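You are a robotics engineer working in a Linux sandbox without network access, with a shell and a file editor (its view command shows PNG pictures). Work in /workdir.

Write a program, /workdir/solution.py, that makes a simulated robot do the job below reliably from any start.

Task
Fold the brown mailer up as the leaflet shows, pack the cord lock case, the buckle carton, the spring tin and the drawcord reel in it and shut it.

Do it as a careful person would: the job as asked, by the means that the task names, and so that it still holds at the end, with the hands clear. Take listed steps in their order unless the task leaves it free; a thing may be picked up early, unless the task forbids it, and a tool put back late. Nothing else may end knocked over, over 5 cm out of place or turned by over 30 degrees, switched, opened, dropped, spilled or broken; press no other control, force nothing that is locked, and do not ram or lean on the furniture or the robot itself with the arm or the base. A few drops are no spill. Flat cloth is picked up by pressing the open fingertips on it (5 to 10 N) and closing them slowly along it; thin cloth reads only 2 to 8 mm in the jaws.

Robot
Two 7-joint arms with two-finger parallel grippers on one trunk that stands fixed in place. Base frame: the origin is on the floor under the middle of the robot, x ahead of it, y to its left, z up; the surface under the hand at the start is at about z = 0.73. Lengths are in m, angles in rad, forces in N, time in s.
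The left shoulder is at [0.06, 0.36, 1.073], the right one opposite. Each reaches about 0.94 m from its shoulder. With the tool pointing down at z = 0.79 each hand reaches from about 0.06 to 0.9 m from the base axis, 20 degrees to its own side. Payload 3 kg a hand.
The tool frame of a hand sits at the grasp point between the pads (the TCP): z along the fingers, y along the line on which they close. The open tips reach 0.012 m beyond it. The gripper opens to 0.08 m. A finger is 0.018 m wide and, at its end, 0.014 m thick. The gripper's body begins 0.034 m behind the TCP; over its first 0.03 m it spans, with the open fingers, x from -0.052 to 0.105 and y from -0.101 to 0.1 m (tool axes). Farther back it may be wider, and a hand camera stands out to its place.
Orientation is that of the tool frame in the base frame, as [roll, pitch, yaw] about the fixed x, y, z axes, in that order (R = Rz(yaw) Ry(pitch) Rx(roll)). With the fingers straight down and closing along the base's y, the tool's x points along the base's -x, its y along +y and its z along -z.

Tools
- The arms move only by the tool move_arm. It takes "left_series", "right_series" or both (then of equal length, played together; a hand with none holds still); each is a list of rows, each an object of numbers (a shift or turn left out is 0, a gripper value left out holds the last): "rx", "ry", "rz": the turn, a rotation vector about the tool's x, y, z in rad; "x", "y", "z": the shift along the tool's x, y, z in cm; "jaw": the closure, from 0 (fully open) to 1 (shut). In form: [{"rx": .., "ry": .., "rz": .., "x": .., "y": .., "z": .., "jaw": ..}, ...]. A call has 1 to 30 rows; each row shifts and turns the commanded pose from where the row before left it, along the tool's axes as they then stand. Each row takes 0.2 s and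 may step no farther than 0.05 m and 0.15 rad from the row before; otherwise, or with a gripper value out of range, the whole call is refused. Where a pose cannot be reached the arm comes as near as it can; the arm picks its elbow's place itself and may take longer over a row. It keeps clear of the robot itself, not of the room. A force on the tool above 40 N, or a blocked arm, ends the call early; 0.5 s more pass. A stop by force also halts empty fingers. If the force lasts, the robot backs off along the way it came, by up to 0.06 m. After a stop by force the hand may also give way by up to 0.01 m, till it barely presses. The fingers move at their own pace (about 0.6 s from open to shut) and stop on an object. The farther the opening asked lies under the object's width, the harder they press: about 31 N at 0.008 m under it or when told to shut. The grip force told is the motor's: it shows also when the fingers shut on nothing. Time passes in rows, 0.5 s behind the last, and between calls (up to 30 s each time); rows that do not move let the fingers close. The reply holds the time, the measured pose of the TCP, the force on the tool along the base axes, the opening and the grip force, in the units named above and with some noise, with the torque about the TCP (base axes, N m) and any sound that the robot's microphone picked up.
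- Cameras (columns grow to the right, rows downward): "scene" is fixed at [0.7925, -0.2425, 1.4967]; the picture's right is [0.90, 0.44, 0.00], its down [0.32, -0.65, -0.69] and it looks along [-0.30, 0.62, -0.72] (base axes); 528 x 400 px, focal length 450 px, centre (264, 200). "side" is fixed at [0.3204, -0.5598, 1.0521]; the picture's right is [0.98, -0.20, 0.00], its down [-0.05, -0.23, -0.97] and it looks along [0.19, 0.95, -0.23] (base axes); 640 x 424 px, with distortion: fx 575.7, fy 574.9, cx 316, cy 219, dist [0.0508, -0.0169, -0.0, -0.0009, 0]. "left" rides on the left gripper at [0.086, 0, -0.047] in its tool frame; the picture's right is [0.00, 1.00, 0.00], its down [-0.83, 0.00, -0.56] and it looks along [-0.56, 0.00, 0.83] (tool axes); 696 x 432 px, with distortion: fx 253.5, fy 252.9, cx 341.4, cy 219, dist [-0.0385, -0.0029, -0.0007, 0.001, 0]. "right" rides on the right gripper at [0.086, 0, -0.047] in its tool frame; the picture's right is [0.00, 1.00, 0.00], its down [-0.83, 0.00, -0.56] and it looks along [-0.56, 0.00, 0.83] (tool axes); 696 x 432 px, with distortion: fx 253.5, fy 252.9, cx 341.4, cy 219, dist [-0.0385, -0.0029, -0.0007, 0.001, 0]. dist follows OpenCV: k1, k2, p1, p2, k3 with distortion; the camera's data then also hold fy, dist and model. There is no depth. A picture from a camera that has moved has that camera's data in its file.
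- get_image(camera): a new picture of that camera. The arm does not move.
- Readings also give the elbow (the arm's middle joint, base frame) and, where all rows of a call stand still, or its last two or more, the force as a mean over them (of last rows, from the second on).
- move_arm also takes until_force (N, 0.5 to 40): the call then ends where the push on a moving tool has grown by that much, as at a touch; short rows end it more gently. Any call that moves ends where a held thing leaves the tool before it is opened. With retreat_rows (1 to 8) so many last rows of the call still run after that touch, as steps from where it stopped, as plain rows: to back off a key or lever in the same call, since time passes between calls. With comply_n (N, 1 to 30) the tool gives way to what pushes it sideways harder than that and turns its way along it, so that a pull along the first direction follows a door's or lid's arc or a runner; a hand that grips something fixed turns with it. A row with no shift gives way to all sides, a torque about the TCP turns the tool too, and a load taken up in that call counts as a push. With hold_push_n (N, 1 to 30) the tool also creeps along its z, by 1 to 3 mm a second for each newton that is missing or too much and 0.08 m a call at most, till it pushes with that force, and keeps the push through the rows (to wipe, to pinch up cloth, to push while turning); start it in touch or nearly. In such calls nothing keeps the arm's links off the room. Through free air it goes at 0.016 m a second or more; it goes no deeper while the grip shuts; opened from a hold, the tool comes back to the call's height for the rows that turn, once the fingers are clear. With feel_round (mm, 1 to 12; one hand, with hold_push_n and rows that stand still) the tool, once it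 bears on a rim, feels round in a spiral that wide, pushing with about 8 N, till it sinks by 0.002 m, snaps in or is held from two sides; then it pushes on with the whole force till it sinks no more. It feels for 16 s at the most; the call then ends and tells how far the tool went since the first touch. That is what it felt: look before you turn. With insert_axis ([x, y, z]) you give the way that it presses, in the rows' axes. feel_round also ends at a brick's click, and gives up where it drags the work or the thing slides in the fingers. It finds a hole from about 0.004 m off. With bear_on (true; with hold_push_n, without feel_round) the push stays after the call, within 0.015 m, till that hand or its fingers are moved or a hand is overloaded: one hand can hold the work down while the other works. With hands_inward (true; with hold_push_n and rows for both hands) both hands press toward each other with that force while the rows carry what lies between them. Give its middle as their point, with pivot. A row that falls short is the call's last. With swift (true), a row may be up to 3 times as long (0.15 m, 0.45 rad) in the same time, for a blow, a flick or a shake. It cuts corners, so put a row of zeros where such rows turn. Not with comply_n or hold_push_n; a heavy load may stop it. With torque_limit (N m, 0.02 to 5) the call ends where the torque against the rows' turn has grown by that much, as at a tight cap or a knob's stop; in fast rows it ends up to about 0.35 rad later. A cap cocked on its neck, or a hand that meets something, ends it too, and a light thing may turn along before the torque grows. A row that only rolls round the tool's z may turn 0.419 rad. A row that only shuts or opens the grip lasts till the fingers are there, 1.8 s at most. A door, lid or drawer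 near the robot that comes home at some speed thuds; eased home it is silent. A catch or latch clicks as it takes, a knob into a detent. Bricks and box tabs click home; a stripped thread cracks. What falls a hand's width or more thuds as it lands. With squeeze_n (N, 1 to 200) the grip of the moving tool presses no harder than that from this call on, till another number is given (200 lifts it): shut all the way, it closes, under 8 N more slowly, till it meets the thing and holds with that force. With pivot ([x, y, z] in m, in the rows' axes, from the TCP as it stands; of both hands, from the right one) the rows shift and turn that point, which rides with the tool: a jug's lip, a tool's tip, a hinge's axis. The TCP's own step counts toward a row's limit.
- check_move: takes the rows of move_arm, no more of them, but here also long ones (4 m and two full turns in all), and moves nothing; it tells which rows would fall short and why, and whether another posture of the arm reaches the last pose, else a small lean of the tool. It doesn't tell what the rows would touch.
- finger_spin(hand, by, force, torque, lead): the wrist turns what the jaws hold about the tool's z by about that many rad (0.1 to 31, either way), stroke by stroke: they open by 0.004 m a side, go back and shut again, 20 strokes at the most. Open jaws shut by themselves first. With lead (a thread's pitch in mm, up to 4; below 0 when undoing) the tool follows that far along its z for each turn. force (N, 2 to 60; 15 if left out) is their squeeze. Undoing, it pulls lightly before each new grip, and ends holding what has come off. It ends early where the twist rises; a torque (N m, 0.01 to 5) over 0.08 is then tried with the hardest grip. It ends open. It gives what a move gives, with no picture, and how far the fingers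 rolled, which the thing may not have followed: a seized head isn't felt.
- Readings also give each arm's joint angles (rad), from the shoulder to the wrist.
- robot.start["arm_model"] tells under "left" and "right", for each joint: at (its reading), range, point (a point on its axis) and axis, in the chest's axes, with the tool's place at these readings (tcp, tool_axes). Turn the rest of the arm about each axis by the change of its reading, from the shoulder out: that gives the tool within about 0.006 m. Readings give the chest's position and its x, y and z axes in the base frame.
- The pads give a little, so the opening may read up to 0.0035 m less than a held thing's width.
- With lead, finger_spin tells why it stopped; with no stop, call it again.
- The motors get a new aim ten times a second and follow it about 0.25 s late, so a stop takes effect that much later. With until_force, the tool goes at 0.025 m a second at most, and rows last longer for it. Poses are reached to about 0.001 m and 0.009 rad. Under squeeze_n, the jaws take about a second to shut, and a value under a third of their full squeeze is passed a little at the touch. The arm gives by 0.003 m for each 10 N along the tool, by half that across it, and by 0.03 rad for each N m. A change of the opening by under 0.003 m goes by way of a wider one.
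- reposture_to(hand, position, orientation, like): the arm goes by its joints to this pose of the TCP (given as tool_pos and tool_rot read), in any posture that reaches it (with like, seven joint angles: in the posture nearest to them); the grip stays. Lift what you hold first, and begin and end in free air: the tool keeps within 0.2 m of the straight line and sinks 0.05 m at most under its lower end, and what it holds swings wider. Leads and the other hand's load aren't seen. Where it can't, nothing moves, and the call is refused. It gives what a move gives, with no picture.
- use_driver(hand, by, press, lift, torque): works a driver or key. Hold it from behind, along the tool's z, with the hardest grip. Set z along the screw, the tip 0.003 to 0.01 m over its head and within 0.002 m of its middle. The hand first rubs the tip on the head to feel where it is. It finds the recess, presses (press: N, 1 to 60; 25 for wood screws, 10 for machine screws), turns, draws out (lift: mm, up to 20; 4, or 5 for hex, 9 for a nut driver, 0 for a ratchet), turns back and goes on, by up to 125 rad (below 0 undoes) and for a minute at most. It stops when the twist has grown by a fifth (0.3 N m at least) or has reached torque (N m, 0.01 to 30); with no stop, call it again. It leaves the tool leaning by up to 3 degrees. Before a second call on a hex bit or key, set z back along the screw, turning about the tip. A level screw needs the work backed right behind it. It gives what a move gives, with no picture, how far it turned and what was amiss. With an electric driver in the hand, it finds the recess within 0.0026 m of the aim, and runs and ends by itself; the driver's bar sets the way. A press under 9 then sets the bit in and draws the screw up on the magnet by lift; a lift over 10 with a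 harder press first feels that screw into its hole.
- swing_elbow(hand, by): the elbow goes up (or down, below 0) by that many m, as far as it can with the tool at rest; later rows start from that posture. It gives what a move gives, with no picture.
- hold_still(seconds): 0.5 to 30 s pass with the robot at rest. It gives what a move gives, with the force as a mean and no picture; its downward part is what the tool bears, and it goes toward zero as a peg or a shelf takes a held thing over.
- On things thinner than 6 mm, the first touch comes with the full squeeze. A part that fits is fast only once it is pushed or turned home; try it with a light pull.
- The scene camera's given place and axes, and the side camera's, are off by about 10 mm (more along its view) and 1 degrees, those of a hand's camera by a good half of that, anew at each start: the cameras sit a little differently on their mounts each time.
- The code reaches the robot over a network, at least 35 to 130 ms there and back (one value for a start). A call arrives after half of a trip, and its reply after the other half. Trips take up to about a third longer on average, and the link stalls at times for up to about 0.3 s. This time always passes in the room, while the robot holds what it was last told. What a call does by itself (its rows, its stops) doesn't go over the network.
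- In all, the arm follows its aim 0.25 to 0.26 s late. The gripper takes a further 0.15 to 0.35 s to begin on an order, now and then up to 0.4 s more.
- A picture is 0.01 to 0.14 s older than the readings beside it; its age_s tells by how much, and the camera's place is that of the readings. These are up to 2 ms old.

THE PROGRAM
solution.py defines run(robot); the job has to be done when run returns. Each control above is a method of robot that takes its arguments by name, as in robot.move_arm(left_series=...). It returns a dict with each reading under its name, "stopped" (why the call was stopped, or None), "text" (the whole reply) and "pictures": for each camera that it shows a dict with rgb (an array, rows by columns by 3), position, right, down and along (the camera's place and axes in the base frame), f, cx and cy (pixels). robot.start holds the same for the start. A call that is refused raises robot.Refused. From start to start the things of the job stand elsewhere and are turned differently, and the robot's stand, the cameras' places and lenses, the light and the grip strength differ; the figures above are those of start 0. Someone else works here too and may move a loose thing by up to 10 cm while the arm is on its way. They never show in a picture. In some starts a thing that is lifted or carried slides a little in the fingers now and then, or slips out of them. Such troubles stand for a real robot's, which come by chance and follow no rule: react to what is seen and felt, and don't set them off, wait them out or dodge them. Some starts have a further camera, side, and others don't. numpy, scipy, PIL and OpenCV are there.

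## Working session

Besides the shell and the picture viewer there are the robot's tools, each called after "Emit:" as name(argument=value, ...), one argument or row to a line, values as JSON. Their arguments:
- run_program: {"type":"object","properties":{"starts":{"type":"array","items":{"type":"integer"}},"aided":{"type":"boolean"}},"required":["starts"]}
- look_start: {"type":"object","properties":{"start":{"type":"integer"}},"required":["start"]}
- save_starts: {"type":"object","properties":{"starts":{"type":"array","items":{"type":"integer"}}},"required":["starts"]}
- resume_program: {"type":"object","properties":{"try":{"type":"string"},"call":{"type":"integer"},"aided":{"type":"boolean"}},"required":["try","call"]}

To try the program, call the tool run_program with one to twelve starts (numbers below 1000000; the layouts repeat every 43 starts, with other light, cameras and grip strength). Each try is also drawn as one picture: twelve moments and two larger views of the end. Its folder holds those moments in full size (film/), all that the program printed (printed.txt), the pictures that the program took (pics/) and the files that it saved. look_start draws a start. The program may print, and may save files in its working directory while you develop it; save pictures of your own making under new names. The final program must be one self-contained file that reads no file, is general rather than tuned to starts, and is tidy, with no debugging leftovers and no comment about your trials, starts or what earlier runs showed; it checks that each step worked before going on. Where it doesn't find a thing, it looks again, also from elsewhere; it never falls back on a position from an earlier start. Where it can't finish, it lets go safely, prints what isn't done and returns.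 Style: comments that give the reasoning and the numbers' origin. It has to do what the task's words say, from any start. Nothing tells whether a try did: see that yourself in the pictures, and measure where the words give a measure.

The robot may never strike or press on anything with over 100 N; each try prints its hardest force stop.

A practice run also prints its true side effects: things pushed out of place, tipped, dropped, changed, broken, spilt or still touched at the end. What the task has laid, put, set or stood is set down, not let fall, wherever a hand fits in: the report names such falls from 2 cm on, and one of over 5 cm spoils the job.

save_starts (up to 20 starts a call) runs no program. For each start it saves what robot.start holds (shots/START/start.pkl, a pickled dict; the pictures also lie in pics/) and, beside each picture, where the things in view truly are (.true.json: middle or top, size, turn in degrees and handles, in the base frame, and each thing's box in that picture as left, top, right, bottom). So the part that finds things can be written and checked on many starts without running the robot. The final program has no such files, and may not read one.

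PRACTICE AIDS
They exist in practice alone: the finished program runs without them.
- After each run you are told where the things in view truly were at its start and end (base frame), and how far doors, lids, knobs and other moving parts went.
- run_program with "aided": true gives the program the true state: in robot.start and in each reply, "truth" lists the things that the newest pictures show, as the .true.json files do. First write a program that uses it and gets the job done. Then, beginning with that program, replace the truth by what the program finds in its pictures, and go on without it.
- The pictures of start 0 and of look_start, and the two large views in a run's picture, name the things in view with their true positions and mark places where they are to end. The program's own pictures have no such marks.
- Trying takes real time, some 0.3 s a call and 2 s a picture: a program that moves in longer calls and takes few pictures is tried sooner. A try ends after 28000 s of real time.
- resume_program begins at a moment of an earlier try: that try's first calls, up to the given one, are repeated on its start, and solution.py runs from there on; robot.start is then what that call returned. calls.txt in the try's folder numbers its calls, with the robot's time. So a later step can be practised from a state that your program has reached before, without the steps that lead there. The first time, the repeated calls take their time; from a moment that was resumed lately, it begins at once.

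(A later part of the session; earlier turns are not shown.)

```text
truly, parts that move: brown mailer tuck flap turns from 90 (shut) to 0 (open) degrees: -0 at the start, -1.3 to 103.1 on the way, 82.9 at the end; brown mailer right lid wing turns from 90 (shut) to 0 (open) degrees: 0 at the start, -1.6 to 172 on the way, 96.1 at the end; brown mailer lid turns from 90 (shut) to 0 (open) degrees: -0 at the start, -2.5 to 96 on the way, 96 at the end; brown mailer back wall turns from 90 (shut) to 0 (open) degrees: -0 at the start, -0.1 to 91.3 on the way, 85.2 at the end; brown mailer right back ear turns from 90 (shut) to 0 (open) degrees: 0 at the start, 0 to 144.2 on the way, 89.5 at the end; brown mailer left lid wing turns from 90 (shut) to 0 (open) degrees: 0 at the start, -1.4 to 172 on the way, 95 at the end; brown mailer left inner wall turns from 90 (shut) to 0 (open) degrees: 0 at the start, 0 to 111.2 on the way, 91.7 at the end; brown mailer left back ear turns from 90 (shut) to 0 (open) degrees: 0 at the start, -0.1 to 148.7 on the way, 89.4 at the end
folding in the left ears: the right hand fell short
The mailer is folded, packed and shut.

start 277: the program ran to its end; ended at 1162 s after 664 calls; force stops 1, the hardest at 40 N; side effects: none; picture: runs/101_start277/film.png
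truly, at the start (base frame, m): brown mailer middle [0.561, 0.145, 0.731], turned -144.0 degrees; cord lock case middle [0.465, 0.301, 0.741], turned 65.0 degrees; brown mailer inside top [0.563, 0.142, 0.733], turned -144.0 degrees; buckle carton middle [0.482, 0.435, 0.74], turned -161.0 degrees; spring tin middle [0.508, 0.574, 0.74], turned 131.0 degrees; drawcord reel middle [0.777, 0.516, 0.74], turned -62.0 degrees; brown mailer right outer wall middle [0.461, 0.074, 0.731], turned to -0.0 degrees (shut 90.0, open 0.0); brown mailer right wall top middle [0.435, 0.055, 0.731], turned to 0.0 degrees (shut 90.0, open 0.0); brown mailer right back ear middle [0.517, 0.011, 0.731], turned to 0.0 degrees (shut 90.0, open 0.0); brown mailer right inner wall middle [0.409, 0.036, 0.731], turned to 0.0 degrees (shut 90.0, open 0.0); brown mailer right front ear middle [0.42, 0.146, 0.731], turned to -0.0 degrees (shut 90.0, open 0.0); brown mailer back wall middle [0.61, 0.076, 0.731], turned to -0.0 degrees (shut 90.0, open 0.0); brown mailer front wall middle [0.512, 0.214, 0.731], turned to 0.0 degrees (shut 90.0, open 0.0); brown mailer right lid wing middle [0.575, -0.052, 0.731], turned to 0.0 degrees (shut 90.0, open 0.0); brown mailer lid middle [0.659, 0.009, 0.731], turned to -0.0 degrees (shut 90.0, open 0.0); liner ring middle [0.525, -0.165, 0.75], turned -90.0 degrees
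truly, at the end (base frame, m): brown mailer middle [0.488, 0.114, 0.731], turned -91.0 degrees; cord lock case middle [0.601, 0.406, 0.741], turned 0.0 degrees; brown mailer inside top [0.492, 0.113, 0.733], turned -91.0 degrees; buckle carton middle [0.482, 0.451, 0.74], turned 167.0 degrees; spring tin middle [0.508, 0.574, 0.74], turned 131.0 degrees; drawcord reel middle [0.777, 0.516, 0.74], turned -62.0 degrees; brown mailer tuck flap middle [0.562, 0.112, 0.915], turned to 44.7 degrees (shut 90.0, open 0.0); brown mailer right lid wing middle [0.565, 0.009, 0.842], turned to -1.3 degrees (shut 90.0, open 0.0); brown mailer lid middle [0.566, 0.112, 0.841], turned to 2.1 degrees (shut 90.0, open 0.0); brown mailer right inner wall middle [0.485, 0.011, 0.792], turned to 72.2 degrees (shut 90.0, open 0.0); brown mailer right wall top middle [0.485, -0.016, 0.78], turned to 39.2 degrees (shut 90.0, open 0.0); brown mailer right front ear middle [0.443, 0.017, 0.765], turned to 72.3 degrees (shut 90.0, open 0.0); brown mailer right back ear middle [0.524, 0.017, 0.764], turned to 76.5 degrees (shut 90.0, open 0.0); brown mailer right outer wall middle [0.485, 0.002, 0.754], turned to 51.0 degrees (shut 90.0, open 0.0); brown mailer left lid wing middle [0.569, 0.215, 0.842], turned to -1.2 degrees (shut 90.0, open 0.0); brown mailer front wall middle [0.423, 0.115, 0.759], turned to 71.3 degrees (shut 90.0, open 0.0)
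truly, parts that move: brown mailer right outer wall turns from 90 (shut) to 0 (open) degrees: -0 at the start, -0.1 to 93.3 on the way, 51 at the end; brown mailer right wall top turns from 90 (shut) to 0 (open) degrees: 0 at the start, -0.5 to 74.2 on the way, 39.2 at the end; brown mailer right back ear turns from 90 (shut) to 0 (open) degrees: 0 at the start, 0 to 139.5 on the way, 76.5 at the end; brown mailer right inner wall turns from 90 (shut) to 0 (open) degrees: 0 at the start, 0 to 121.9 on the way, 72.2 at the end; brown mailer right front ear turns from 90 (shut) to 0 (open) degrees: -0 at the start, -0 to 97.2 on the way, 72.3 at the end; brown mailer back wall turns from 90 (shut) to 0 (open) degrees: -0 at the start, -0.1 to 91.3 on the way, 77.1 at the end; brown mailer front wall turns from 90 (shut) to 0 (open) degrees: 0 at the start, 0 to 124.5 on the way, 71.3 at the end; brown mailer right lid wing turns from 90 (shut) to 0 (open) degrees: 0 at the start, -5.7 to 0.7 on the way, -1.3 at the end
making room: stopped in row 7 (left hand): the held thing left the tool; the commanded pose is now the measured one
folding in the left ears: the mailer does not look as it should
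rolling in the right wall: the right outer wall stands at 52 degrees
rolling in the right wall: the right outer wall stands at 52 degrees
rolling in the right wall: the right outer wall stands at 57 degrees
rolling in the right wall: the right outer wall stands at 51 degrees
rolling in the right wall: the right outer wall stands at 51 degrees
rolling in the right wall: the right outer wall stands at 52 degrees
rolling in the right wall: the right outer wall stands at 51 degrees
rolling in the right wall: the right outer wall stands at 51 degrees
Not done: rolling in the right wall, rolling in the left wall, packing the spring tin, packing the cord lock case, packing the buckle carton, packing the drawcord reel, bending the tuck, bending the left wing, bending the right wing, shutting the lid

start 278: the program ran to its end; ended at 742 s after 383 calls; force stops 0; side effects: none; picture: runs/101_start278/film.png
truly, at the start (base frame, m): brown mailer middle [0.464, 0.171, 0.731], turned -118.0 degrees; cord lock case middle [0.429, 0.438, 0.741], turned -10.0 degrees; brown mailer inside top [0.467, 0.169, 0.733], turned -118.0 degrees; buckle carton middle [0.587, 0.532, 0.74], turned 15.0 degrees; spring tin middle [0.337, 0.357, 0.74], turned 50.0 degrees; drawcord reel middle [0.507, 0.45, 0.74], turned 107.0 degrees; brown mailer tuck flap middle [0.681, 0.054, 0.731], turned to -0.0 degrees (shut 90.0, open 0.0); brown mailer lid middle [0.611, 0.091, 0.731], turned to -0.0 degrees (shut 90.0, open 0.0); brown mailer right lid wing middle [0.563, 0.0, 0.731], turned to 0.0 degrees (shut 90.0, open 0.0); mailer leaflet middle [0.851, 0.135, 0.863], turned -92.0 degrees; brown mailer left lid wing middle [0.661, 0.182, 0.731], turned to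 0.0 degrees (shut 90.0, open 0.0); brown mailer back wall middle [0.538, 0.131, 0.731], turned to -0.0 degrees (shut 90.0, open 0.0); brown mailer right back ear middle [0.483, 0.031, 0.731], turned to 0.0 degrees (shut 90.0, open 0.0); brown mailer left back ear middle [0.591, 0.232, 0.731], turned to 0.0 degrees (shut 90.0, open 0.0); separator drum middle [0.594, -0.265, 0.774], turned -104.0 degrees; brown mailer left front ear middle [0.445, 0.311, 0.731], turned to -0.0 degrees (shut 90.0, open 0.0)
truly, at the end (base frame, m): brown mailer middle [0.488, 0.132, 0.731], turned -88.0 degrees; cord lock case middle [0.516, 0.153, 0.744], turned -88.0 degrees; brown mailer inside top [0.492, 0.132, 0.733], turned -88.0 degrees; buckle carton middle [0.47, 0.091, 0.743], turned -88.0 degrees; spring tin middle [0.516, 0.088, 0.743], turned -60.0 degrees; drawcord reel middle [0.463, 0.164, 0.743], turned 109.0 degrees; brown mailer left wall top middle [0.485, 0.222, 0.79], turned to 88.1 degrees (shut 90.0, open 0.0); brown mailer right wall top middle [0.491, 0.041, 0.79], turned to 86.5 degrees (shut 90.0, open 0.0); brown mailer left lid wing middle [0.49, 0.213, 0.767], turned to 93.2 degrees (shut 90.0, open 0.0); brown mailer left outer wall middle [0.485, 0.225, 0.761], turned to 89.5 degrees (shut 90.0, open 0.0); brown mailer right lid wing middle [0.495, 0.052, 0.767], turned to 95.4 degrees (shut 90.0, open 0.0); brown mailer right outer wall middle [0.491, 0.038, 0.761], turned to 89.5 degrees (shut 90.0, open 0.0); brown mailer left inner wall middle [0.486, 0.218, 0.761], turned to 91.2 degrees (shut 90.0, open 0.0); brown mailer right inner wall middle [0.491, 0.045, 0.761], turned to 92.8 degrees (shut 90.0, open 0.0); brown mailer left back ear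 middle [0.518, 0.223, 0.761], turned to 89.5 degrees (shut 90.0, open 0.0); brown mailer left front ear middle [0.454, 0.221, 0.759], turned to 89.5 degrees (shut 90.0, open 0.0)
truly, parts that move: brown mailer tuck flap turns from 90 (shut) to 0 (open) degrees: -0 at the start, -2.4 to 110.1 on the way, 84.6 at the end; brown mailer lid turns from 90 (shut) to 0 (open) degrees: -0 at the start, -1.5 to 94.5 on the way, 94.5 at the end; brown mailer right lid wing turns from 90 (shut) to 0 (open) degrees: 0 at the start, -1.8 to 172 on the way, 95.4 at the end; brown mailer left lid wing turns from 90 (shut) to 0 (open) degrees: 0 at the start, -1.4 to 172 on the way, 93.2 at the end; brown mailer back wall turns from 90 (shut) to 0 (open) degrees: -0 at the start, -0.1 to 91.3 on the way, 86.6 at the end; brown mailer right back ear turns from 90 (shut) to 0 (open) degrees: 0 at the start, 0 to 145.4 on the way, 89.5 at the end; brown mailer left back ear turns from 90 (shut) to 0 (open) degrees: 0 at the start, -0.1 to 147.6 on the way, 89.5 at the end; brown mailer left front ear turns from 90 (shut) to 0 (open) degrees: -0 at the start, -0 to 126.8 on the way, 89.5 at the end
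The mailer is folded, packed and shut.

start 279: the program ran to its end; ended at 655 s after 357 calls; force stops 0; side effects: none; picture: runs/101_start279/film.png
truly, at the start (base frame, m): brown mailer middle [0.497, 0.201, 0.731], turned -149.0 degrees; cord lock case middle [0.688, 0.492, 0.741], turned -38.0 degrees; brown mailer inside top [0.499, 0.198, 0.733], turned -149.0 degrees; buckle carton middle [0.588, 0.514, 0.74], turned 35.0 degrees; spring tin middle [0.555, 0.43, 0.74], turned -42.0 degrees; drawcord reel middle [0.384, 0.467, 0.74], turned 173.0 degrees; brown mailer right lid wing middle [0.494, 0.004, 0.731], turned to 0.0 degrees (shut 90.0, open 0.0); brown mailer right back ear middle [0.441, 0.072, 0.731], turned to 0.0 degrees (shut 90.0, open 0.0); brown mailer lid middle [0.582, 0.057, 0.731], turned to -0.0 degrees (shut 90.0, open 0.0); brown mailer back wall middle [0.54, 0.129, 0.731], turned to -0.0 degrees (shut 90.0, open 0.0); brown mailer tuck flap middle [0.623, -0.011, 0.731], turned to -0.0 degrees (shut 90.0, open 0.0); brown mailer right outer wall middle [0.391, 0.139, 0.731], turned to -0.0 degrees (shut 90.0, open 0.0); brown mailer right wall top middle [0.364, 0.122, 0.731], turned to 0.0 degrees (shut 90.0, open 0.0); brown mailer right inner wall middle [0.336, 0.106, 0.731], turned to 0.0 degrees (shut 90.0, open 0.0); brown mailer left lid wing middle [0.671, 0.11, 0.731], turned to 0.0 degrees (shut 90.0, open 0.0); liner ring middle [0.475, -0.215, 0.75], turned -90.0 degrees
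truly, at the end (base frame, m): brown mailer middle [0.482, 0.085, 0.731], turned -90.0 degrees; cord lock case middle [0.612, 0.443, 0.741], turned -39.0 degrees; brown mailer inside top [0.486, 0.085, 0.733], turned -90.0 degrees; buckle carton middle [0.587, 0.513, 0.74], turned 36.0 degrees; spring tin middle [0.508, 0.04, 0.743], turned 25.0 degrees; drawcord reel middle [0.384, 0.467, 0.74], turned 173.0 degrees; brown mailer right lid wing middle [0.546, -0.018, 0.844], turned to -0.1 degrees (shut 90.0, open 0.0); brown mailer tuck flap middle [0.548, 0.085, 0.922], turned to 0.5 degrees (shut 90.0, open 0.0); brown mailer right wall top middle [0.482, -0.006, 0.79], turned to 81.4 degrees (shut 90.0, open 0.0); brown mailer lid middle [0.545, 0.085, 0.843], turned to 3.7 degrees (shut 90.0, open 0.0); brown mailer right outer wall middle [0.482, -0.009, 0.761], turned to 89.6 degrees (shut 90.0, open 0.0); brown mailer right inner wall middle [0.482, -0.002, 0.762], turned to 97.8 degrees (shut 90.0, open 0.0); brown mailer right back ear middle [0.516, -0.005, 0.762], turned to 89.4 degrees (shut 90.0, open 0.0); brown mailer right front ear middle [0.451, -0.006, 0.759], turned to 89.5 degrees (shut 90.0, open 0.0); liner ring middle [0.475, -0.215, 0.75], turned -90.0 degrees; brown mailer left lid wing middle [0.545, 0.188, 0.844], turned to -0.8 degrees (shut 90.0, open 0.0)
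truly, parts that move: brown mailer right lid wing turns from 90 (shut) to 0 (open) degrees: 0 at the start, -0.9 to 1.2 on the way, -0.1 at the end; brown mailer right back ear turns from 90 (shut) to 0 (open) degrees: 0 at the start, 0 to 143.2 on the way, 89.4 at the end; brown mailer lid turns from 90 (shut) to 0 (open) degrees: -0 at the start, -0 to 10.3 on the way, 3.7 at the end; brown mailer back wall turns from 90 (shut) to 0 (open) degrees: -0 at the start, -0.2 to 84 on the way, 84 at the end; brown mailer tuck flap turns from 90 (shut) to 0 (open) degrees: -0 at the start, -0 to 1.8 on the way, 0.5 at the end; brown mailer right outer wall turns from 90 (shut) to 0 (open) degrees: -0 at the start, -0.1 to 91.9 on the way, 89.6 at the end; brown mailer right wall top turns from 90 (shut) to 0 (open) degrees: 0 at the start, -0.6 to 96.6 on the way, 81.4 at the end; brown mailer right inner wall turns from 90 (shut) to 0 (open) degrees: 0 at the start, 0 to 111.8 on the way, 97.8 at the end
packing the cord lock case: the cord lock case is not in the jaws
packing the cord lock case: stopped in row 5 (left hand): the force on the tool changed by as much as was asked; the commanded pose now lies on the row's line, as far along as the tool got
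packing the cord lock case: stopped in row 5 (left hand): the force on the tool changed by as much as was asked; the commanded pose now lies on the row's line, as far along as the tool got
packing the cord lock case: stopped in row 5 (left hand): the force on the tool changed by as much as was asked; the commanded pose now lies on the row's line, as far along as the tool got
packing the cord lock case: stopped in row 5 (left hand): the force on the tool changed by as much as was asked; the commanded pose now lies on the row's line, as far along as the tool got
packing the cord lock case: stopped in row 5 (left hand): the force on the tool changed by as much as was asked; the commanded pose now lies on the row's line, as far along as the tool got
packing the cord lock case: stopped in row 5 (left hand): the force on the tool changed by as much as was asked; the commanded pose now lies on the row's line, as far along as the tool got
packing the cord lock case: stopped in row 5 (left hand): the force on the tool changed by as much as was asked; the commanded pose now lies on the row's line, as far along as the tool got
Not done: packing the cord lock case, packing the buckle carton, packing the drawcord reel, bending the tuck, bending the left wing, bending the right wing, shutting the lid

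start 280: the program ran to its end; ended at 702 s after 364 calls; force stops 0; side effects: none; picture: runs/101_start280/film.png
truly, at the start (base frame, m): brown mailer middle [0.48, 0.083, 0.731], turned -106.0 degrees; cord lock case middle [0.631, 0.322, 0.741], turned 156.0 degrees; brown mailer inside top [0.484, 0.082, 0.733], turned -106.0 degrees; buckle carton middle [0.76, 0.282, 0.74], turned -96.0 degrees; spring tin middle [0.462, 0.352, 0.74], turned 161.0 degrees; drawcord reel middle [0.635, 0.397, 0.74], turned -175.0 degrees; brown mailer left inner wall middle [0.532, 0.262, 0.731], turned to 0.0 degrees (shut 90.0, open 0.0); brown mailer right outer wall middle [0.445, -0.034, 0.731], turned to -0.0 degrees (shut 90.0, open 0.0); brown mailer left front ear middle [0.432, 0.216, 0.731], turned to -0.0 degrees (shut 90.0, open 0.0); brown mailer right back ear middle [0.527, -0.05, 0.731], turned to 0.0 degrees (shut 90.0, open 0.0); brown mailer left wall top middle [0.523, 0.232, 0.731], turned to 0.0 degrees (shut 90.0, open 0.0); brown mailer right wall top middle [0.436, -0.065, 0.731], turned to 0.0 degrees (shut 90.0, open 0.0); brown mailer back wall middle [0.561, 0.059, 0.731], turned to -0.0 degrees (shut 90.0, open 0.0); brown mailer right inner wall middle [0.427, -0.096, 0.731], turned to 0.0 degrees (shut 90.0, open 0.0); brown mailer left outer wall middle [0.514, 0.201, 0.731], turned to -0.0 degrees (shut 90.0, open 0.0); brown mailer right front ear middle [0.368, -0.003, 0.731], turned to -0.0 degrees (shut 90.0, open 0.0)
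truly, at the end (base frame, m): brown mailer middle [0.476, 0.034, 0.731], turned -89.0 degrees; cord lock case middle [0.507, 0.056, 0.744], turned -88.0 degrees; brown mailer inside top [0.48, 0.034, 0.733], turned -89.0 degrees; buckle carton middle [0.455, -0.007, 0.743], turned -89.0 degrees; spring tin middle [0.503, -0.011, 0.743], turned 170.0 degrees; drawcord reel middle [0.449, 0.067, 0.743], turned -114.0 degrees; brown mailer left wall top middle [0.474, 0.124, 0.79], turned to 88.8 degrees (shut 90.0, open 0.0); brown mailer right wall top middle [0.478, -0.056, 0.79], turned to 80.1 degrees (shut 90.0, open 0.0); brown mailer left lid wing middle [0.476, 0.114, 0.768], turned to 95.4 degrees (shut 90.0, open 0.0); brown mailer left outer wall middle [0.474, 0.128, 0.761], turned to 89.5 degrees (shut 90.0, open 0.0); brown mailer right lid wing middle [0.48, -0.047, 0.768], turned to 92.5 degrees (shut 90.0, open 0.0); brown mailer right outer wall middle [0.478, -0.059, 0.761], turned to 89.6 degrees (shut 90.0, open 0.0); brown mailer left inner wall middle [0.474, 0.12, 0.761], turned to 90.5 degrees (shut 90.0, open 0.0); brown mailer left back ear middle [0.506, 0.125, 0.76], turned to 89.5 degrees (shut 90.0, open 0.0); brown mailer right inner wall middle [0.478, -0.052, 0.762], turned to 99.1 degrees (shut 90.0, open 0.0); brown mailer left front ear middle [0.442, 0.123, 0.759], turned to 89.5 degrees (shut 90.0, open 0.0)
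truly, parts that move: brown mailer left inner wall turns from 90 (shut) to 0 (open) degrees: 0 at the start, 0 to 108.5 on the way, 90.5 at the end; brown mailer right outer wall turns from 90 (shut) to 0 (open) degrees: -0 at the start, -0 to 92 on the way, 89.6 at the end; brown mailer left front ear turns from 90 (shut) to 0 (open) degrees: -0 at the start, -0 to 119.3 on the way, 89.5 at the end; brown mailer right back ear turns from 90 (shut) to 0 (open) degrees: 0 at the start, 0 to 145.2 on the way, 89.5 at the end; brown mailer left wall top turns from 90 (shut) to 0 (open) degrees: 0 at the start, 0 to 90.2 on the way, 88.8 at the end; brown mailer right wall top turns from 90 (shut) to 0 (open) degrees: 0 at the start, -0.5 to 98.8 on the way, 80.1 at the end; brown mailer back wall turns from 90 (shut) to 0 (open) degrees: -0 at the start, -0 to 91.3 on the way, 88.3 at the end; brown mailer right inner wall turns from 90 (shut) to 0 (open) degrees: 0 at the start, 0 to 106.7 on the way, 99.1 at the end
The mailer is folded, packed and shut.

start 281: the program ran to its end; ended at 694 s after 359 calls; force stops 0; side effects: none; picture: runs/101_start281/film.png
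truly, at the start (base frame, m): brown mailer middle [0.49, 0.133, 0.731], turned -97.0 degrees; cord lock case middle [0.788, 0.446, 0.741], turned 107.0 degrees; brown mailer inside top [0.494, 0.132, 0.733], turned -97.0 degrees; buckle carton middle [0.537, 0.467, 0.74], turned -138.0 degrees; spring tin middle [0.616, 0.314, 0.74], turned -76.0 degrees; drawcord reel middle [0.692, 0.425, 0.74], turned 172.0 degrees; brown mailer right lid wing middle [0.644, 0.009, 0.731], turned to 0.0 degrees (shut 90.0, open 0.0); brown mailer right back ear middle [0.558, 0.009, 0.731], turned to 0.0 degrees (shut 90.0, open 0.0); brown mailer lid middle [0.656, 0.112, 0.731], turned to -0.0 degrees (shut 90.0, open 0.0); brown mailer back wall middle [0.574, 0.122, 0.731], turned to -0.0 degrees (shut 90.0, open 0.0); brown mailer right outer wall middle [0.475, 0.011, 0.731], turned to -0.0 degrees (shut 90.0, open 0.0); brown mailer right wall top middle [0.471, -0.021, 0.731], turned to 0.0 degrees (shut 90.0, open 0.0); brown mailer tuck flap middle [0.735, 0.102, 0.731], turned to -0.0 degrees (shut 90.0, open 0.0); brown mailer right inner wall middle [0.467, -0.052, 0.731], turned to 0.0 degrees (shut 90.0, open 0.0); liner ring middle [0.575, -0.215, 0.75], turned -90.0 degrees; brown mailer left lid wing middle [0.67, 0.214, 0.731], turned to 0.0 degrees (shut 90.0, open 0.0)
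truly, at the end (base frame, m): brown mailer middle [0.533, 0.084, 0.731], turned -88.0 degrees; cord lock case middle [0.561, 0.106, 0.744], turned 92.0 degrees; brown mailer inside top [0.537, 0.084, 0.733], turned -88.0 degrees; buckle carton middle [0.51, 0.043, 0.743], turned -88.0 degrees; spring tin middle [0.563, 0.04, 0.743], turned 17.0 degrees; drawcord reel middle [0.507, 0.115, 0.743], turned -96.0 degrees; brown mailer left wall top middle [0.53, 0.174, 0.79], turned to 86.0 degrees (shut 90.0, open 0.0); brown mailer right wall top middle [0.536, -0.006, 0.789], turned to 94.2 degrees (shut 90.0, open 0.0); brown mailer left lid wing middle [0.535, 0.164, 0.767], turned to 94.5 degrees (shut 90.0, open 0.0); brown mailer left outer wall middle [0.53, 0.177, 0.761], turned to 89.5 degrees (shut 90.0, open 0.0); brown mailer right lid wing middle [0.54, 0.004, 0.767], turned to 94.4 degrees (shut 90.0, open 0.0); brown mailer right outer wall middle [0.536, -0.01, 0.761], turned to 89.5 degrees (shut 90.0, open 0.0); brown mailer left inner wall middle [0.53, 0.17, 0.761], turned to 93.3 degrees (shut 90.0, open 0.0); brown mailer left back ear middle [0.563, 0.175, 0.761], turned to 89.5 degrees (shut 90.0, open 0.0); brown mailer right inner wall middle [0.536, -0.002, 0.761], turned to 85.0 degrees (shut 90.0, open 0.0); brown mailer right front ear middle [0.505, -0.007, 0.759], turned to 89.5 degrees (shut 90.0, open 0.0)
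truly, parts that move: brown mailer right lid wing turns from 90 (shut) to 0 (open) degrees: 0 at the start, -1.5 to 172 on the way, 94.4 at the end; brown mailer right back ear turns from 90 (shut) to 0 (open) degrees: 0 at the start, 0 to 144.7 on the way, 89.5 at the end; brown mailer lid turns from 90 (shut) to 0 (open) degrees: -0 at the start, -2 to 94.8 on the way, 94.8 at the end; brown mailer back wall turns from 90 (shut) to 0 (open) degrees: -0 at the start, -0.5 to 91.3 on the way, 86.5 at the end; brown mailer right outer wall turns from 90 (shut) to 0 (open) degrees: -0 at the start, -0 to 93 on the way, 89.5 at the end; brown mailer right wall top turns from 90 (shut) to 0 (open) degrees: 0 at the start, -0.5 to 98.4 on the way, 94.2 at the end; brown mailer tuck flap turns from 90 (shut) to 0 (open) degrees: -0 at the start, -2 to 108.9 on the way, 84.2 at the end; brown mailer right inner wall turns from 90 (shut) to 0 (open) degrees: 0 at the start, 0 to 100.3 on the way, 85 at the end
The mailer is folded, packed and shut.

start 282: the program ran to its end; ended at 713 s after 376 calls; force stops 0; side effects: none; picture: runs/101_start282/film.png
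truly, at the start (base frame, m): brown mailer middle [0.426, 0.024, 0.731], turned -117.0 degrees; cord lock case middle [0.615, 0.202, 0.741], turned -125.0 degrees; brown mailer inside top [0.43, 0.022, 0.733], turned -117.0 degrees; buckle carton middle [0.636, 0.389, 0.74], turned 24.0 degrees; spring tin middle [0.522, 0.327, 0.74], turned 63.0 degrees; drawcord reel middle [0.554, 0.403, 0.74], turned -36.0 degrees; brown mailer lid middle [0.575, -0.053, 0.731], turned to -0.0 degrees (shut 90.0, open 0.0); brown mailer back wall middle [0.502, -0.015, 0.731], turned to -0.0 degrees (shut 90.0, open 0.0); brown mailer left lid wing middle [0.623, 0.038, 0.731], turned to 0.0 degrees (shut 90.0, open 0.0); brown mailer tuck flap middle [0.646, -0.089, 0.731], turned to -0.0 degrees (shut 90.0, open 0.0); brown mailer left back ear middle [0.553, 0.087, 0.731], turned to 0.0 degrees (shut 90.0, open 0.0); brown mailer right lid wing middle [0.528, -0.145, 0.731], turned to 0.0 degrees (shut 90.0, open 0.0); brown mailer right back ear middle [0.448, -0.116, 0.731], turned to 0.0 degrees (shut 90.0, open 0.0); mailer leaflet middle [0.833, 0.069, 0.863], turned -92.0 degrees; brown mailer left outer wall middle [0.483, 0.133, 0.731], turned to -0.0 degrees (shut 90.0, open 0.0); brown mailer left wall top middle [0.497, 0.161, 0.731], turned to 0.0 degrees (shut 90.0, open 0.0)
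truly, at the end (base frame, m): brown mailer middle [0.484, 0.035, 0.731], turned -90.0 degrees; cord lock case middle [0.513, 0.058, 0.744], turned -89.0 degrees; brown mailer inside top [0.488, 0.035, 0.733], turned -90.0 degrees; buckle carton middle [0.462, -0.004, 0.743], turned 90.0 degrees; spring tin middle [0.511, -0.007, 0.743], turned 126.0 degrees; drawcord reel middle [0.462, 0.068, 0.743], turned 54.0 degrees; brown mailer left wall top middle [0.484, 0.125, 0.79], turned to 86.6 degrees (shut 90.0, open 0.0); brown mailer right wall top middle [0.484, -0.055, 0.789], turned to 93.7 degrees (shut 90.0, open 0.0); brown mailer left lid wing middle [0.489, 0.115, 0.767], turned to 95.4 degrees (shut 90.0, open 0.0); brown mailer left outer wall middle [0.483, 0.128, 0.761], turned to 89.5 degrees (shut 90.0, open 0.0); brown mailer right lid wing middle [0.489, -0.046, 0.767], turned to 92.7 degrees (shut 90.0, open 0.0); brown mailer left inner wall middle [0.484, 0.121, 0.761], turned to 92.7 degrees (shut 90.0, open 0.0); brown mailer right outer wall middle [0.484, -0.059, 0.761], turned to 89.5 degrees (shut 90.0, open 0.0); brown mailer left back ear middle [0.517, 0.125, 0.761], turned to 89.4 degrees (shut 90.0, open 0.0); brown mailer left front ear middle [0.452, 0.125, 0.76], turned to 89.5 degrees (shut 90.0, open 0.0); brown mailer right inner wall middle [0.484, -0.052, 0.761], turned to 85.6 degrees (shut 90.0, open 0.0)
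truly, parts that move: brown mailer lid turns from 90 (shut) to 0 (open) degrees: -0 at the start, -0 to 94.9 on the way, 94.9 at the end; brown mailer back wall turns from 90 (shut) to 0 (open) degrees: -0 at the start, -0.1 to 91.3 on the way, 86 at the end; brown mailer left lid wing turns from 90 (shut) to 0 (open) degrees: 0 at the start, -1.5 to 172 on the way, 95.4 at the end; brown mailer tuck flap turns from 90 (shut) to 0 (open) degrees: -0 at the start, -3 to 103.6 on the way, 84 at the end; brown mailer left back ear turns from 90 (shut) to 0 (open) degrees: 0 at the start, 0 to 145.9 on the way, 89.4 at the end; brown mailer right lid wing turns from 90 (shut) to 0 (open) degrees: 0 at the start, -1.7 to 172 on the way, 92.7 at the end; brown mailer right back ear turns from 90 (shut) to 0 (open) degrees: 0 at the start, 0 to 144.7 on the way, 89.5 at the end; brown mailer left outer wall turns from 90 (shut) to 0 (open) degrees: -0 at the start, -0 to 90.4 on the way, 89.5 at the end
The mailer is folded, packed and shut.

start 283: the program ran to its end; ended at 699 s after 366 calls; force stops 0; side effects: none; picture: runs/101_start283/film.png
truly, at the start (base frame, m): brown mailer middle [0.576, 0.192, 0.731], turned -145.0 degrees; cord lock case middle [0.604, 0.434, 0.741], turned 59.0 degrees; brown mailer inside top [0.579, 0.189, 0.733], turned -145.0 degrees; buckle carton middle [0.492, 0.437, 0.74], turned -101.0 degrees; spring tin middle [0.669, 0.526, 0.74], turned -33.0 degrees; drawcord reel middle [0.418, 0.452, 0.74], turned 98.0 degrees; brown mailer right wall top middle [0.449, 0.104, 0.731], turned to 0.0 degrees (shut 90.0, open 0.0); brown mailer right outer wall middle [0.475, 0.123, 0.731], turned to -0.0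 degrees (shut 90.0, open 0.0); brown mailer right back ear middle [0.529, 0.059, 0.731], turned to 0.0 degrees (shut 90.0, open 0.0); brown mailer right inner wall middle [0.423, 0.086, 0.731], turned to 0.0 degrees (shut 90.0, open 0.0); brown mailer right front ear middle [0.435, 0.196, 0.731], turned to -0.0 degrees (shut 90.0, open 0.0); brown mailer right lid wing middle [0.587, -0.005, 0.731], turned to 0.0 degrees (shut 90.0, open 0.0); brown mailer back wall middle [0.624, 0.122, 0.731], turned to -0.0 degrees (shut 90.0, open 0.0); brown mailer front wall middle [0.529, 0.262, 0.731], turned to 0.0 degrees (shut 90.0, open 0.0); brown mailer lid middle [0.671, 0.054, 0.731], turned to -0.0 degrees (shut 90.0, open 0.0); liner ring middle [0.525, -0.165, 0.75], turned -90.0 degrees
truly, at the end (base frame, m): brown mailer middle [0.481, 0.138, 0.731], turned -90.0 degrees; cord lock case middle [0.509, 0.16, 0.744], turned 90.0 degrees; brown mailer inside top [0.485, 0.138, 0.733], turned -90.0 degrees; buckle carton middle [0.46, 0.098, 0.743], turned -90.0 degrees; spring tin middle [0.508, 0.094, 0.743], turned -56.0 degrees; drawcord reel middle [0.455, 0.17, 0.743], turned -172.0 degrees; brown mailer left wall top middle [0.48, 0.228, 0.789], turned to 92.9 degrees (shut 90.0, open 0.0); brown mailer right wall top middle [0.481, 0.048, 0.79], turned to 80.7 degrees (shut 90.0, open 0.0); brown mailer left lid wing middle [0.485, 0.217, 0.767], turned to 97.4 degrees (shut 90.0, open 0.0); brown mailer left outer wall middle [0.48, 0.231, 0.761], turned to 89.5 degrees (shut 90.0, open 0.0); brown mailer left inner wall middle [0.48, 0.224, 0.761], turned to 86.4 degrees (shut 90.0, open 0.0); brown mailer left back ear middle [0.513, 0.228, 0.761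], turned to 89.5 degrees (shut 90.0, open 0.0); brown mailer left front ear middle [0.449, 0.228, 0.76], turned to 89.5 degrees (shut 90.0, open 0.0); brown mailer right lid wing middle [0.485, 0.058, 0.767], turned to 95.1 degrees (shut 90.0, open 0.0); brown mailer right outer wall middle [0.481, 0.044, 0.761], turned to 89.6 degrees (shut 90.0, open 0.0); brown mailer right inner wall middle [0.481, 0.051, 0.762], turned to 98.5 degrees (shut 90.0, open 0.0)
truly, parts that move: brown mailer right wall top turns from 90 (shut) to 0 (open) degrees: 0 at the start, -0.4 to 89.5 on the way, 80.7 at the end; brown mailer right outer wall turns from 90 (shut) to 0 (open) degrees: -0 at the start, -0.1 to 93.5 on the way, 89.6 at the end; brown mailer right back ear turns from 90 (shut) to 0 (open) degrees: 0 at the start, 0 to 142 on the way, 89.5 at the end; brown mailer right inner wall turns from 90 (shut) to 0 (open) degrees: 0 at the start, 0 to 110.6 on the way, 98.5 at the end; brown mailer right front ear turns from 90 (shut) to 0 (open) degrees: -0 at the start, -0 to 97.7 on the way, 89.5 at the end; brown mailer right lid wing turns from 90 (shut) to 0 (open) degrees: 0 at the start, -1.1 to 172 on the way, 95.1 at the end; brown mailer back wall turns from 90 (shut) to 0 (open) degrees: -0 at the start, -0.1 to 91.3 on the way, 86.5 at the end; brown mailer front wall turns from 90 (shut) to 0 (open) degrees: 0 at the start, 0 to 123.8 on the way, 89 at the end
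The mailer is folded, packed and shut.

start 284: the program ran to its end; ended at 748 s after 372 calls; force stops 0; side effects: none; picture: runs/101_start284/film.png
truly, at the start (base frame, m): brown mailer middle [0.431, 0.149, 0.731], turned -72.0 degrees; cord lock case middle [0.448, 0.435, 0.741], turned -64.0 degrees; brown mailer inside top [0.435, 0.15, 0.733], turned -72.0 degrees; buckle carton middle [0.725, 0.431, 0.74], turned -8.0 degrees; spring tin middle [0.614, 0.424, 0.74], turned -54.0 degrees; drawcord reel middle [0.695, 0.35, 0.74], turned 105.0 degrees; brown mailer left inner wall middle [0.373, 0.327, 0.731], turned to 0.0 degrees (shut 90.0, open 0.0); brown mailer left wall top middle [0.383, 0.296, 0.731], turned to 0.0 degrees (shut 90.0, open 0.0); brown mailer left outer wall middle [0.393, 0.266, 0.731], turned to -0.0 degrees (shut 90.0, open 0.0); brown mailer right wall top middle [0.479, 0.002, 0.731], turned to 0.0 degrees (shut 90.0, open 0.0); brown mailer right outer wall middle [0.469, 0.033, 0.731], turned to -0.0 degrees (shut 90.0, open 0.0); brown mailer left back ear middle [0.475, 0.284, 0.731], turned to 0.0 degrees (shut 90.0, open 0.0); brown mailer right inner wall middle [0.489, -0.028, 0.731], turned to 0.0 degrees (shut 90.0, open 0.0); brown mailer right back ear middle [0.546, 0.066, 0.731], turned to 0.0 degrees (shut 90.0, open 0.0); brown mailer right front ear middle [0.387, 0.015, 0.731], turned to -0.0 degrees (shut 90.0, open 0.0); brown mailer left front ear middle [0.317, 0.232, 0.731], turned to -0.0 degrees (shut 90.0, open 0.0)
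truly, at the end (base frame, m): brown mailer middle [0.478, 0.033, 0.731], turned -89.0 degrees; cord lock case middle [0.505, 0.055, 0.744], turned -88.0 degrees; brown mailer inside top [0.482, 0.033, 0.733], turned -89.0 degrees; buckle carton middle [0.455, -0.009, 0.743], turned -89.0 degrees; spring tin middle [0.508, -0.01, 0.743], turned -17.0 degrees; drawcord reel middle [0.452, 0.065, 0.743], turned 107.0 degrees; brown mailer left wall top middle [0.476, 0.123, 0.79], turned to 88.7 degrees (shut 90.0, open 0.0); brown mailer right wall top middle [0.48, -0.058, 0.79], turned to 83.3 degrees (shut 90.0, open 0.0); brown mailer left lid wing middle [0.475, 0.113, 0.768], turned to 94.1 degrees (shut 90.0, open 0.0); brown mailer right lid wing middle [0.479, -0.048, 0.768], turned to 93.7 degrees (shut 90.0, open 0.0); brown mailer left outer wall middle [0.475, 0.126, 0.761], turned to 89.5 degrees (shut 90.0, open 0.0); brown mailer right outer wall middle [0.48, -0.061, 0.761], turned to 89.6 degrees (shut 90.0, open 0.0); brown mailer left inner wall middle [0.476, 0.119, 0.761], turned to 90.6 degrees (shut 90.0, open 0.0); brown mailer right inner wall middle [0.48, -0.054, 0.762], turned to 95.9 degrees (shut 90.0, open 0.0); brown mailer left back ear middle [0.506, 0.123, 0.759], turned to 89.5 degrees (shut 90.0, open 0.0); brown mailer left front ear middle [0.444, 0.122, 0.76], turned to 89.5 degrees (shut 90.0, open 0.0)
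truly, parts that move: brown mailer left inner wall turns from 90 (shut) to 0 (open) degrees: 0 at the start, 0 to 103.5 on the way, 90.6 at the end; brown mailer left wall top turns from 90 (shut) to 0 (open) degrees: 0 at the start, 0 to 90.4 on the way, 88.7 at the end; brown mailer left outer wall turns from 90 (shut) to 0 (open) degrees: -0 at the start, -0 to 90.4 on the way, 89.5 at the end; brown mailer right wall top turns from 90 (shut) to 0 (open) degrees: 0 at the start, -0.4 to 96.7 on the way, 83.3 at the end; brown mailer right outer wall turns from 90 (shut) to 0 (open) degrees: -0 at the start, -0 to 90.9 on the way, 89.6 at the end; brown mailer left back ear turns from 90 (shut) to 0 (open) degrees: 0 at the start, -0.1 to 147 on the way, 89.5 at the end; brown mailer right inner wall turns from 90 (shut) to 0 (open) degrees: 0 at the start, 0 to 110.4 on the way, 95.9 at the end; brown mailer right back ear turns from 90 (shut) to 0 (open) degrees: 0 at the start, 0 to 144.7 on the way, 89.5 at the end
The mailer is folded, packed and shut.

start 306: the program ran to its end; ended at 763 s after 407 calls; force stops 0; side effects: none; picture: runs/101_start306/film.png
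truly, at the start (base frame, m): brown mailer middle [0.419, 0.108, 0.731], turned -68.0 degrees; cord lock case middle [0.624, 0.379, 0.741], turned -35.0 degrees; brown mailer inside top [0.423, 0.11, 0.733], turned -68.0 degrees; buckle carton middle [0.571, 0.492, 0.74], turned 54.0 degrees; spring tin middle [0.387, 0.368, 0.74], turned 53.0 degrees; drawcord reel middle [0.531, 0.365, 0.74], turned 25.0 degrees; brown mailer right lid wing middle [0.614, 0.077, 0.731], turned to 0.0 degrees (shut 90.0, open 0.0); brown mailer lid middle [0.574, 0.172, 0.731], turned to -0.0 degrees (shut 90.0, open 0.0); brown mailer right back ear middle [0.54, 0.034, 0.731], turned to 0.0 degrees (shut 90.0, open 0.0); brown mailer back wall middle [0.498, 0.141, 0.731], turned to -0.0 degrees (shut 90.0, open 0.0); brown mailer tuck flap middle [0.647, 0.203, 0.731], turned to -0.0 degrees (shut 90.0, open 0.0); brown mailer right outer wall middle [0.466, -0.005, 0.731], turned to -0.0 degrees (shut 90.0, open 0.0); brown mailer left lid wing middle [0.536, 0.268, 0.731], turned to 0.0 degrees (shut 90.0, open 0.0); brown mailer right wall top middle [0.479, -0.035, 0.731], turned to 0.0 degrees (shut 90.0, open 0.0); brown mailer left back ear middle [0.453, 0.246, 0.731], turned to 0.0 degrees (shut 90.0, open 0.0); brown mailer left inner wall middle [0.348, 0.281, 0.731], turned to 0.0 degrees (shut 90.0, open 0.0)
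truly, at the end (base frame, m): brown mailer middle [0.481, 0.134, 0.731], turned -88.0 degrees; cord lock case middle [0.508, 0.157, 0.744], turned 92.0 degrees; brown mailer inside top [0.485, 0.134, 0.733], turned -88.0 degrees; buckle carton middle [0.458, 0.093, 0.743], turned 91.0 degrees; spring tin middle [0.509, 0.09, 0.743], turned 151.0 degrees; drawcord reel middle [0.453, 0.167, 0.743], turned -48.0 degrees; brown mailer left wall top middle [0.478, 0.224, 0.79], turned to 86.0 degrees (shut 90.0, open 0.0); brown mailer right wall top middle [0.483, 0.044, 0.79], turned to 86.2 degrees (shut 90.0, open 0.0); brown mailer left lid wing middle [0.486, 0.215, 0.766], turned to 93.8 degrees (shut 90.0, open 0.0); brown mailer left outer wall middle [0.478, 0.227, 0.761], turned to 89.5 degrees (shut 90.0, open 0.0); brown mailer left inner wall middle [0.478, 0.22, 0.761], turned to 93.3 degrees (shut 90.0, open 0.0); brown mailer left back ear middle [0.512, 0.225, 0.762], turned to 89.4 degrees (shut 90.0, open 0.0); brown mailer right outer wall middle [0.483, 0.04, 0.761], turned to 89.5 degrees (shut 90.0, open 0.0); brown mailer right lid wing middle [0.49, 0.054, 0.766], turned to 95.5 degrees (shut 90.0, open 0.0); brown mailer right inner wall middle [0.483, 0.048, 0.761], turned to 93.1 degrees (shut 90.0, open 0.0); brown mailer left front ear middle [0.447, 0.223, 0.759], turned to 89.5 degrees (shut 90.0, open 0.0)
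truly, parts that move: brown mailer right lid wing turns from 90 (shut) to 0 (open) degrees: 0 at the start, -1.2 to 172 on the way, 95.5 at the end; brown mailer lid turns from 90 (shut) to 0 (open) degrees: -0 at the start, -0 to 97.6 on the way, 97.6 at the end; brown mailer right back ear turns from 90 (shut) to 0 (open) degrees: 0 at the start, 0 to 143.9 on the way, 89.5 at the end; brown mailer back wall turns from 90 (shut) to 0 (open) degrees: -0 at the start, -0 to 91.3 on the way, 84.1 at the end; brown mailer tuck flap turns from 90 (shut) to 0 (open) degrees: -0 at the start, -3.1 to 93.6 on the way, 81.1 at the end; brown mailer right outer wall turns from 90 (shut) to 0 (open) degrees: -0 at the start, -0 to 91.9 on the way, 89.5 at the end; brown mailer left lid wing turns from 90 (shut) to 0 (open) degrees: 0 at the start, -1.5 to 172 on the way, 93.8 at the end; brown mailer right wall top turns from 90 (shut) to 0 (open) degrees: 0 at the start, -0.5 to 98.2 on the way, 86.2 at the end
The mailer is folded, packed and shut.
```

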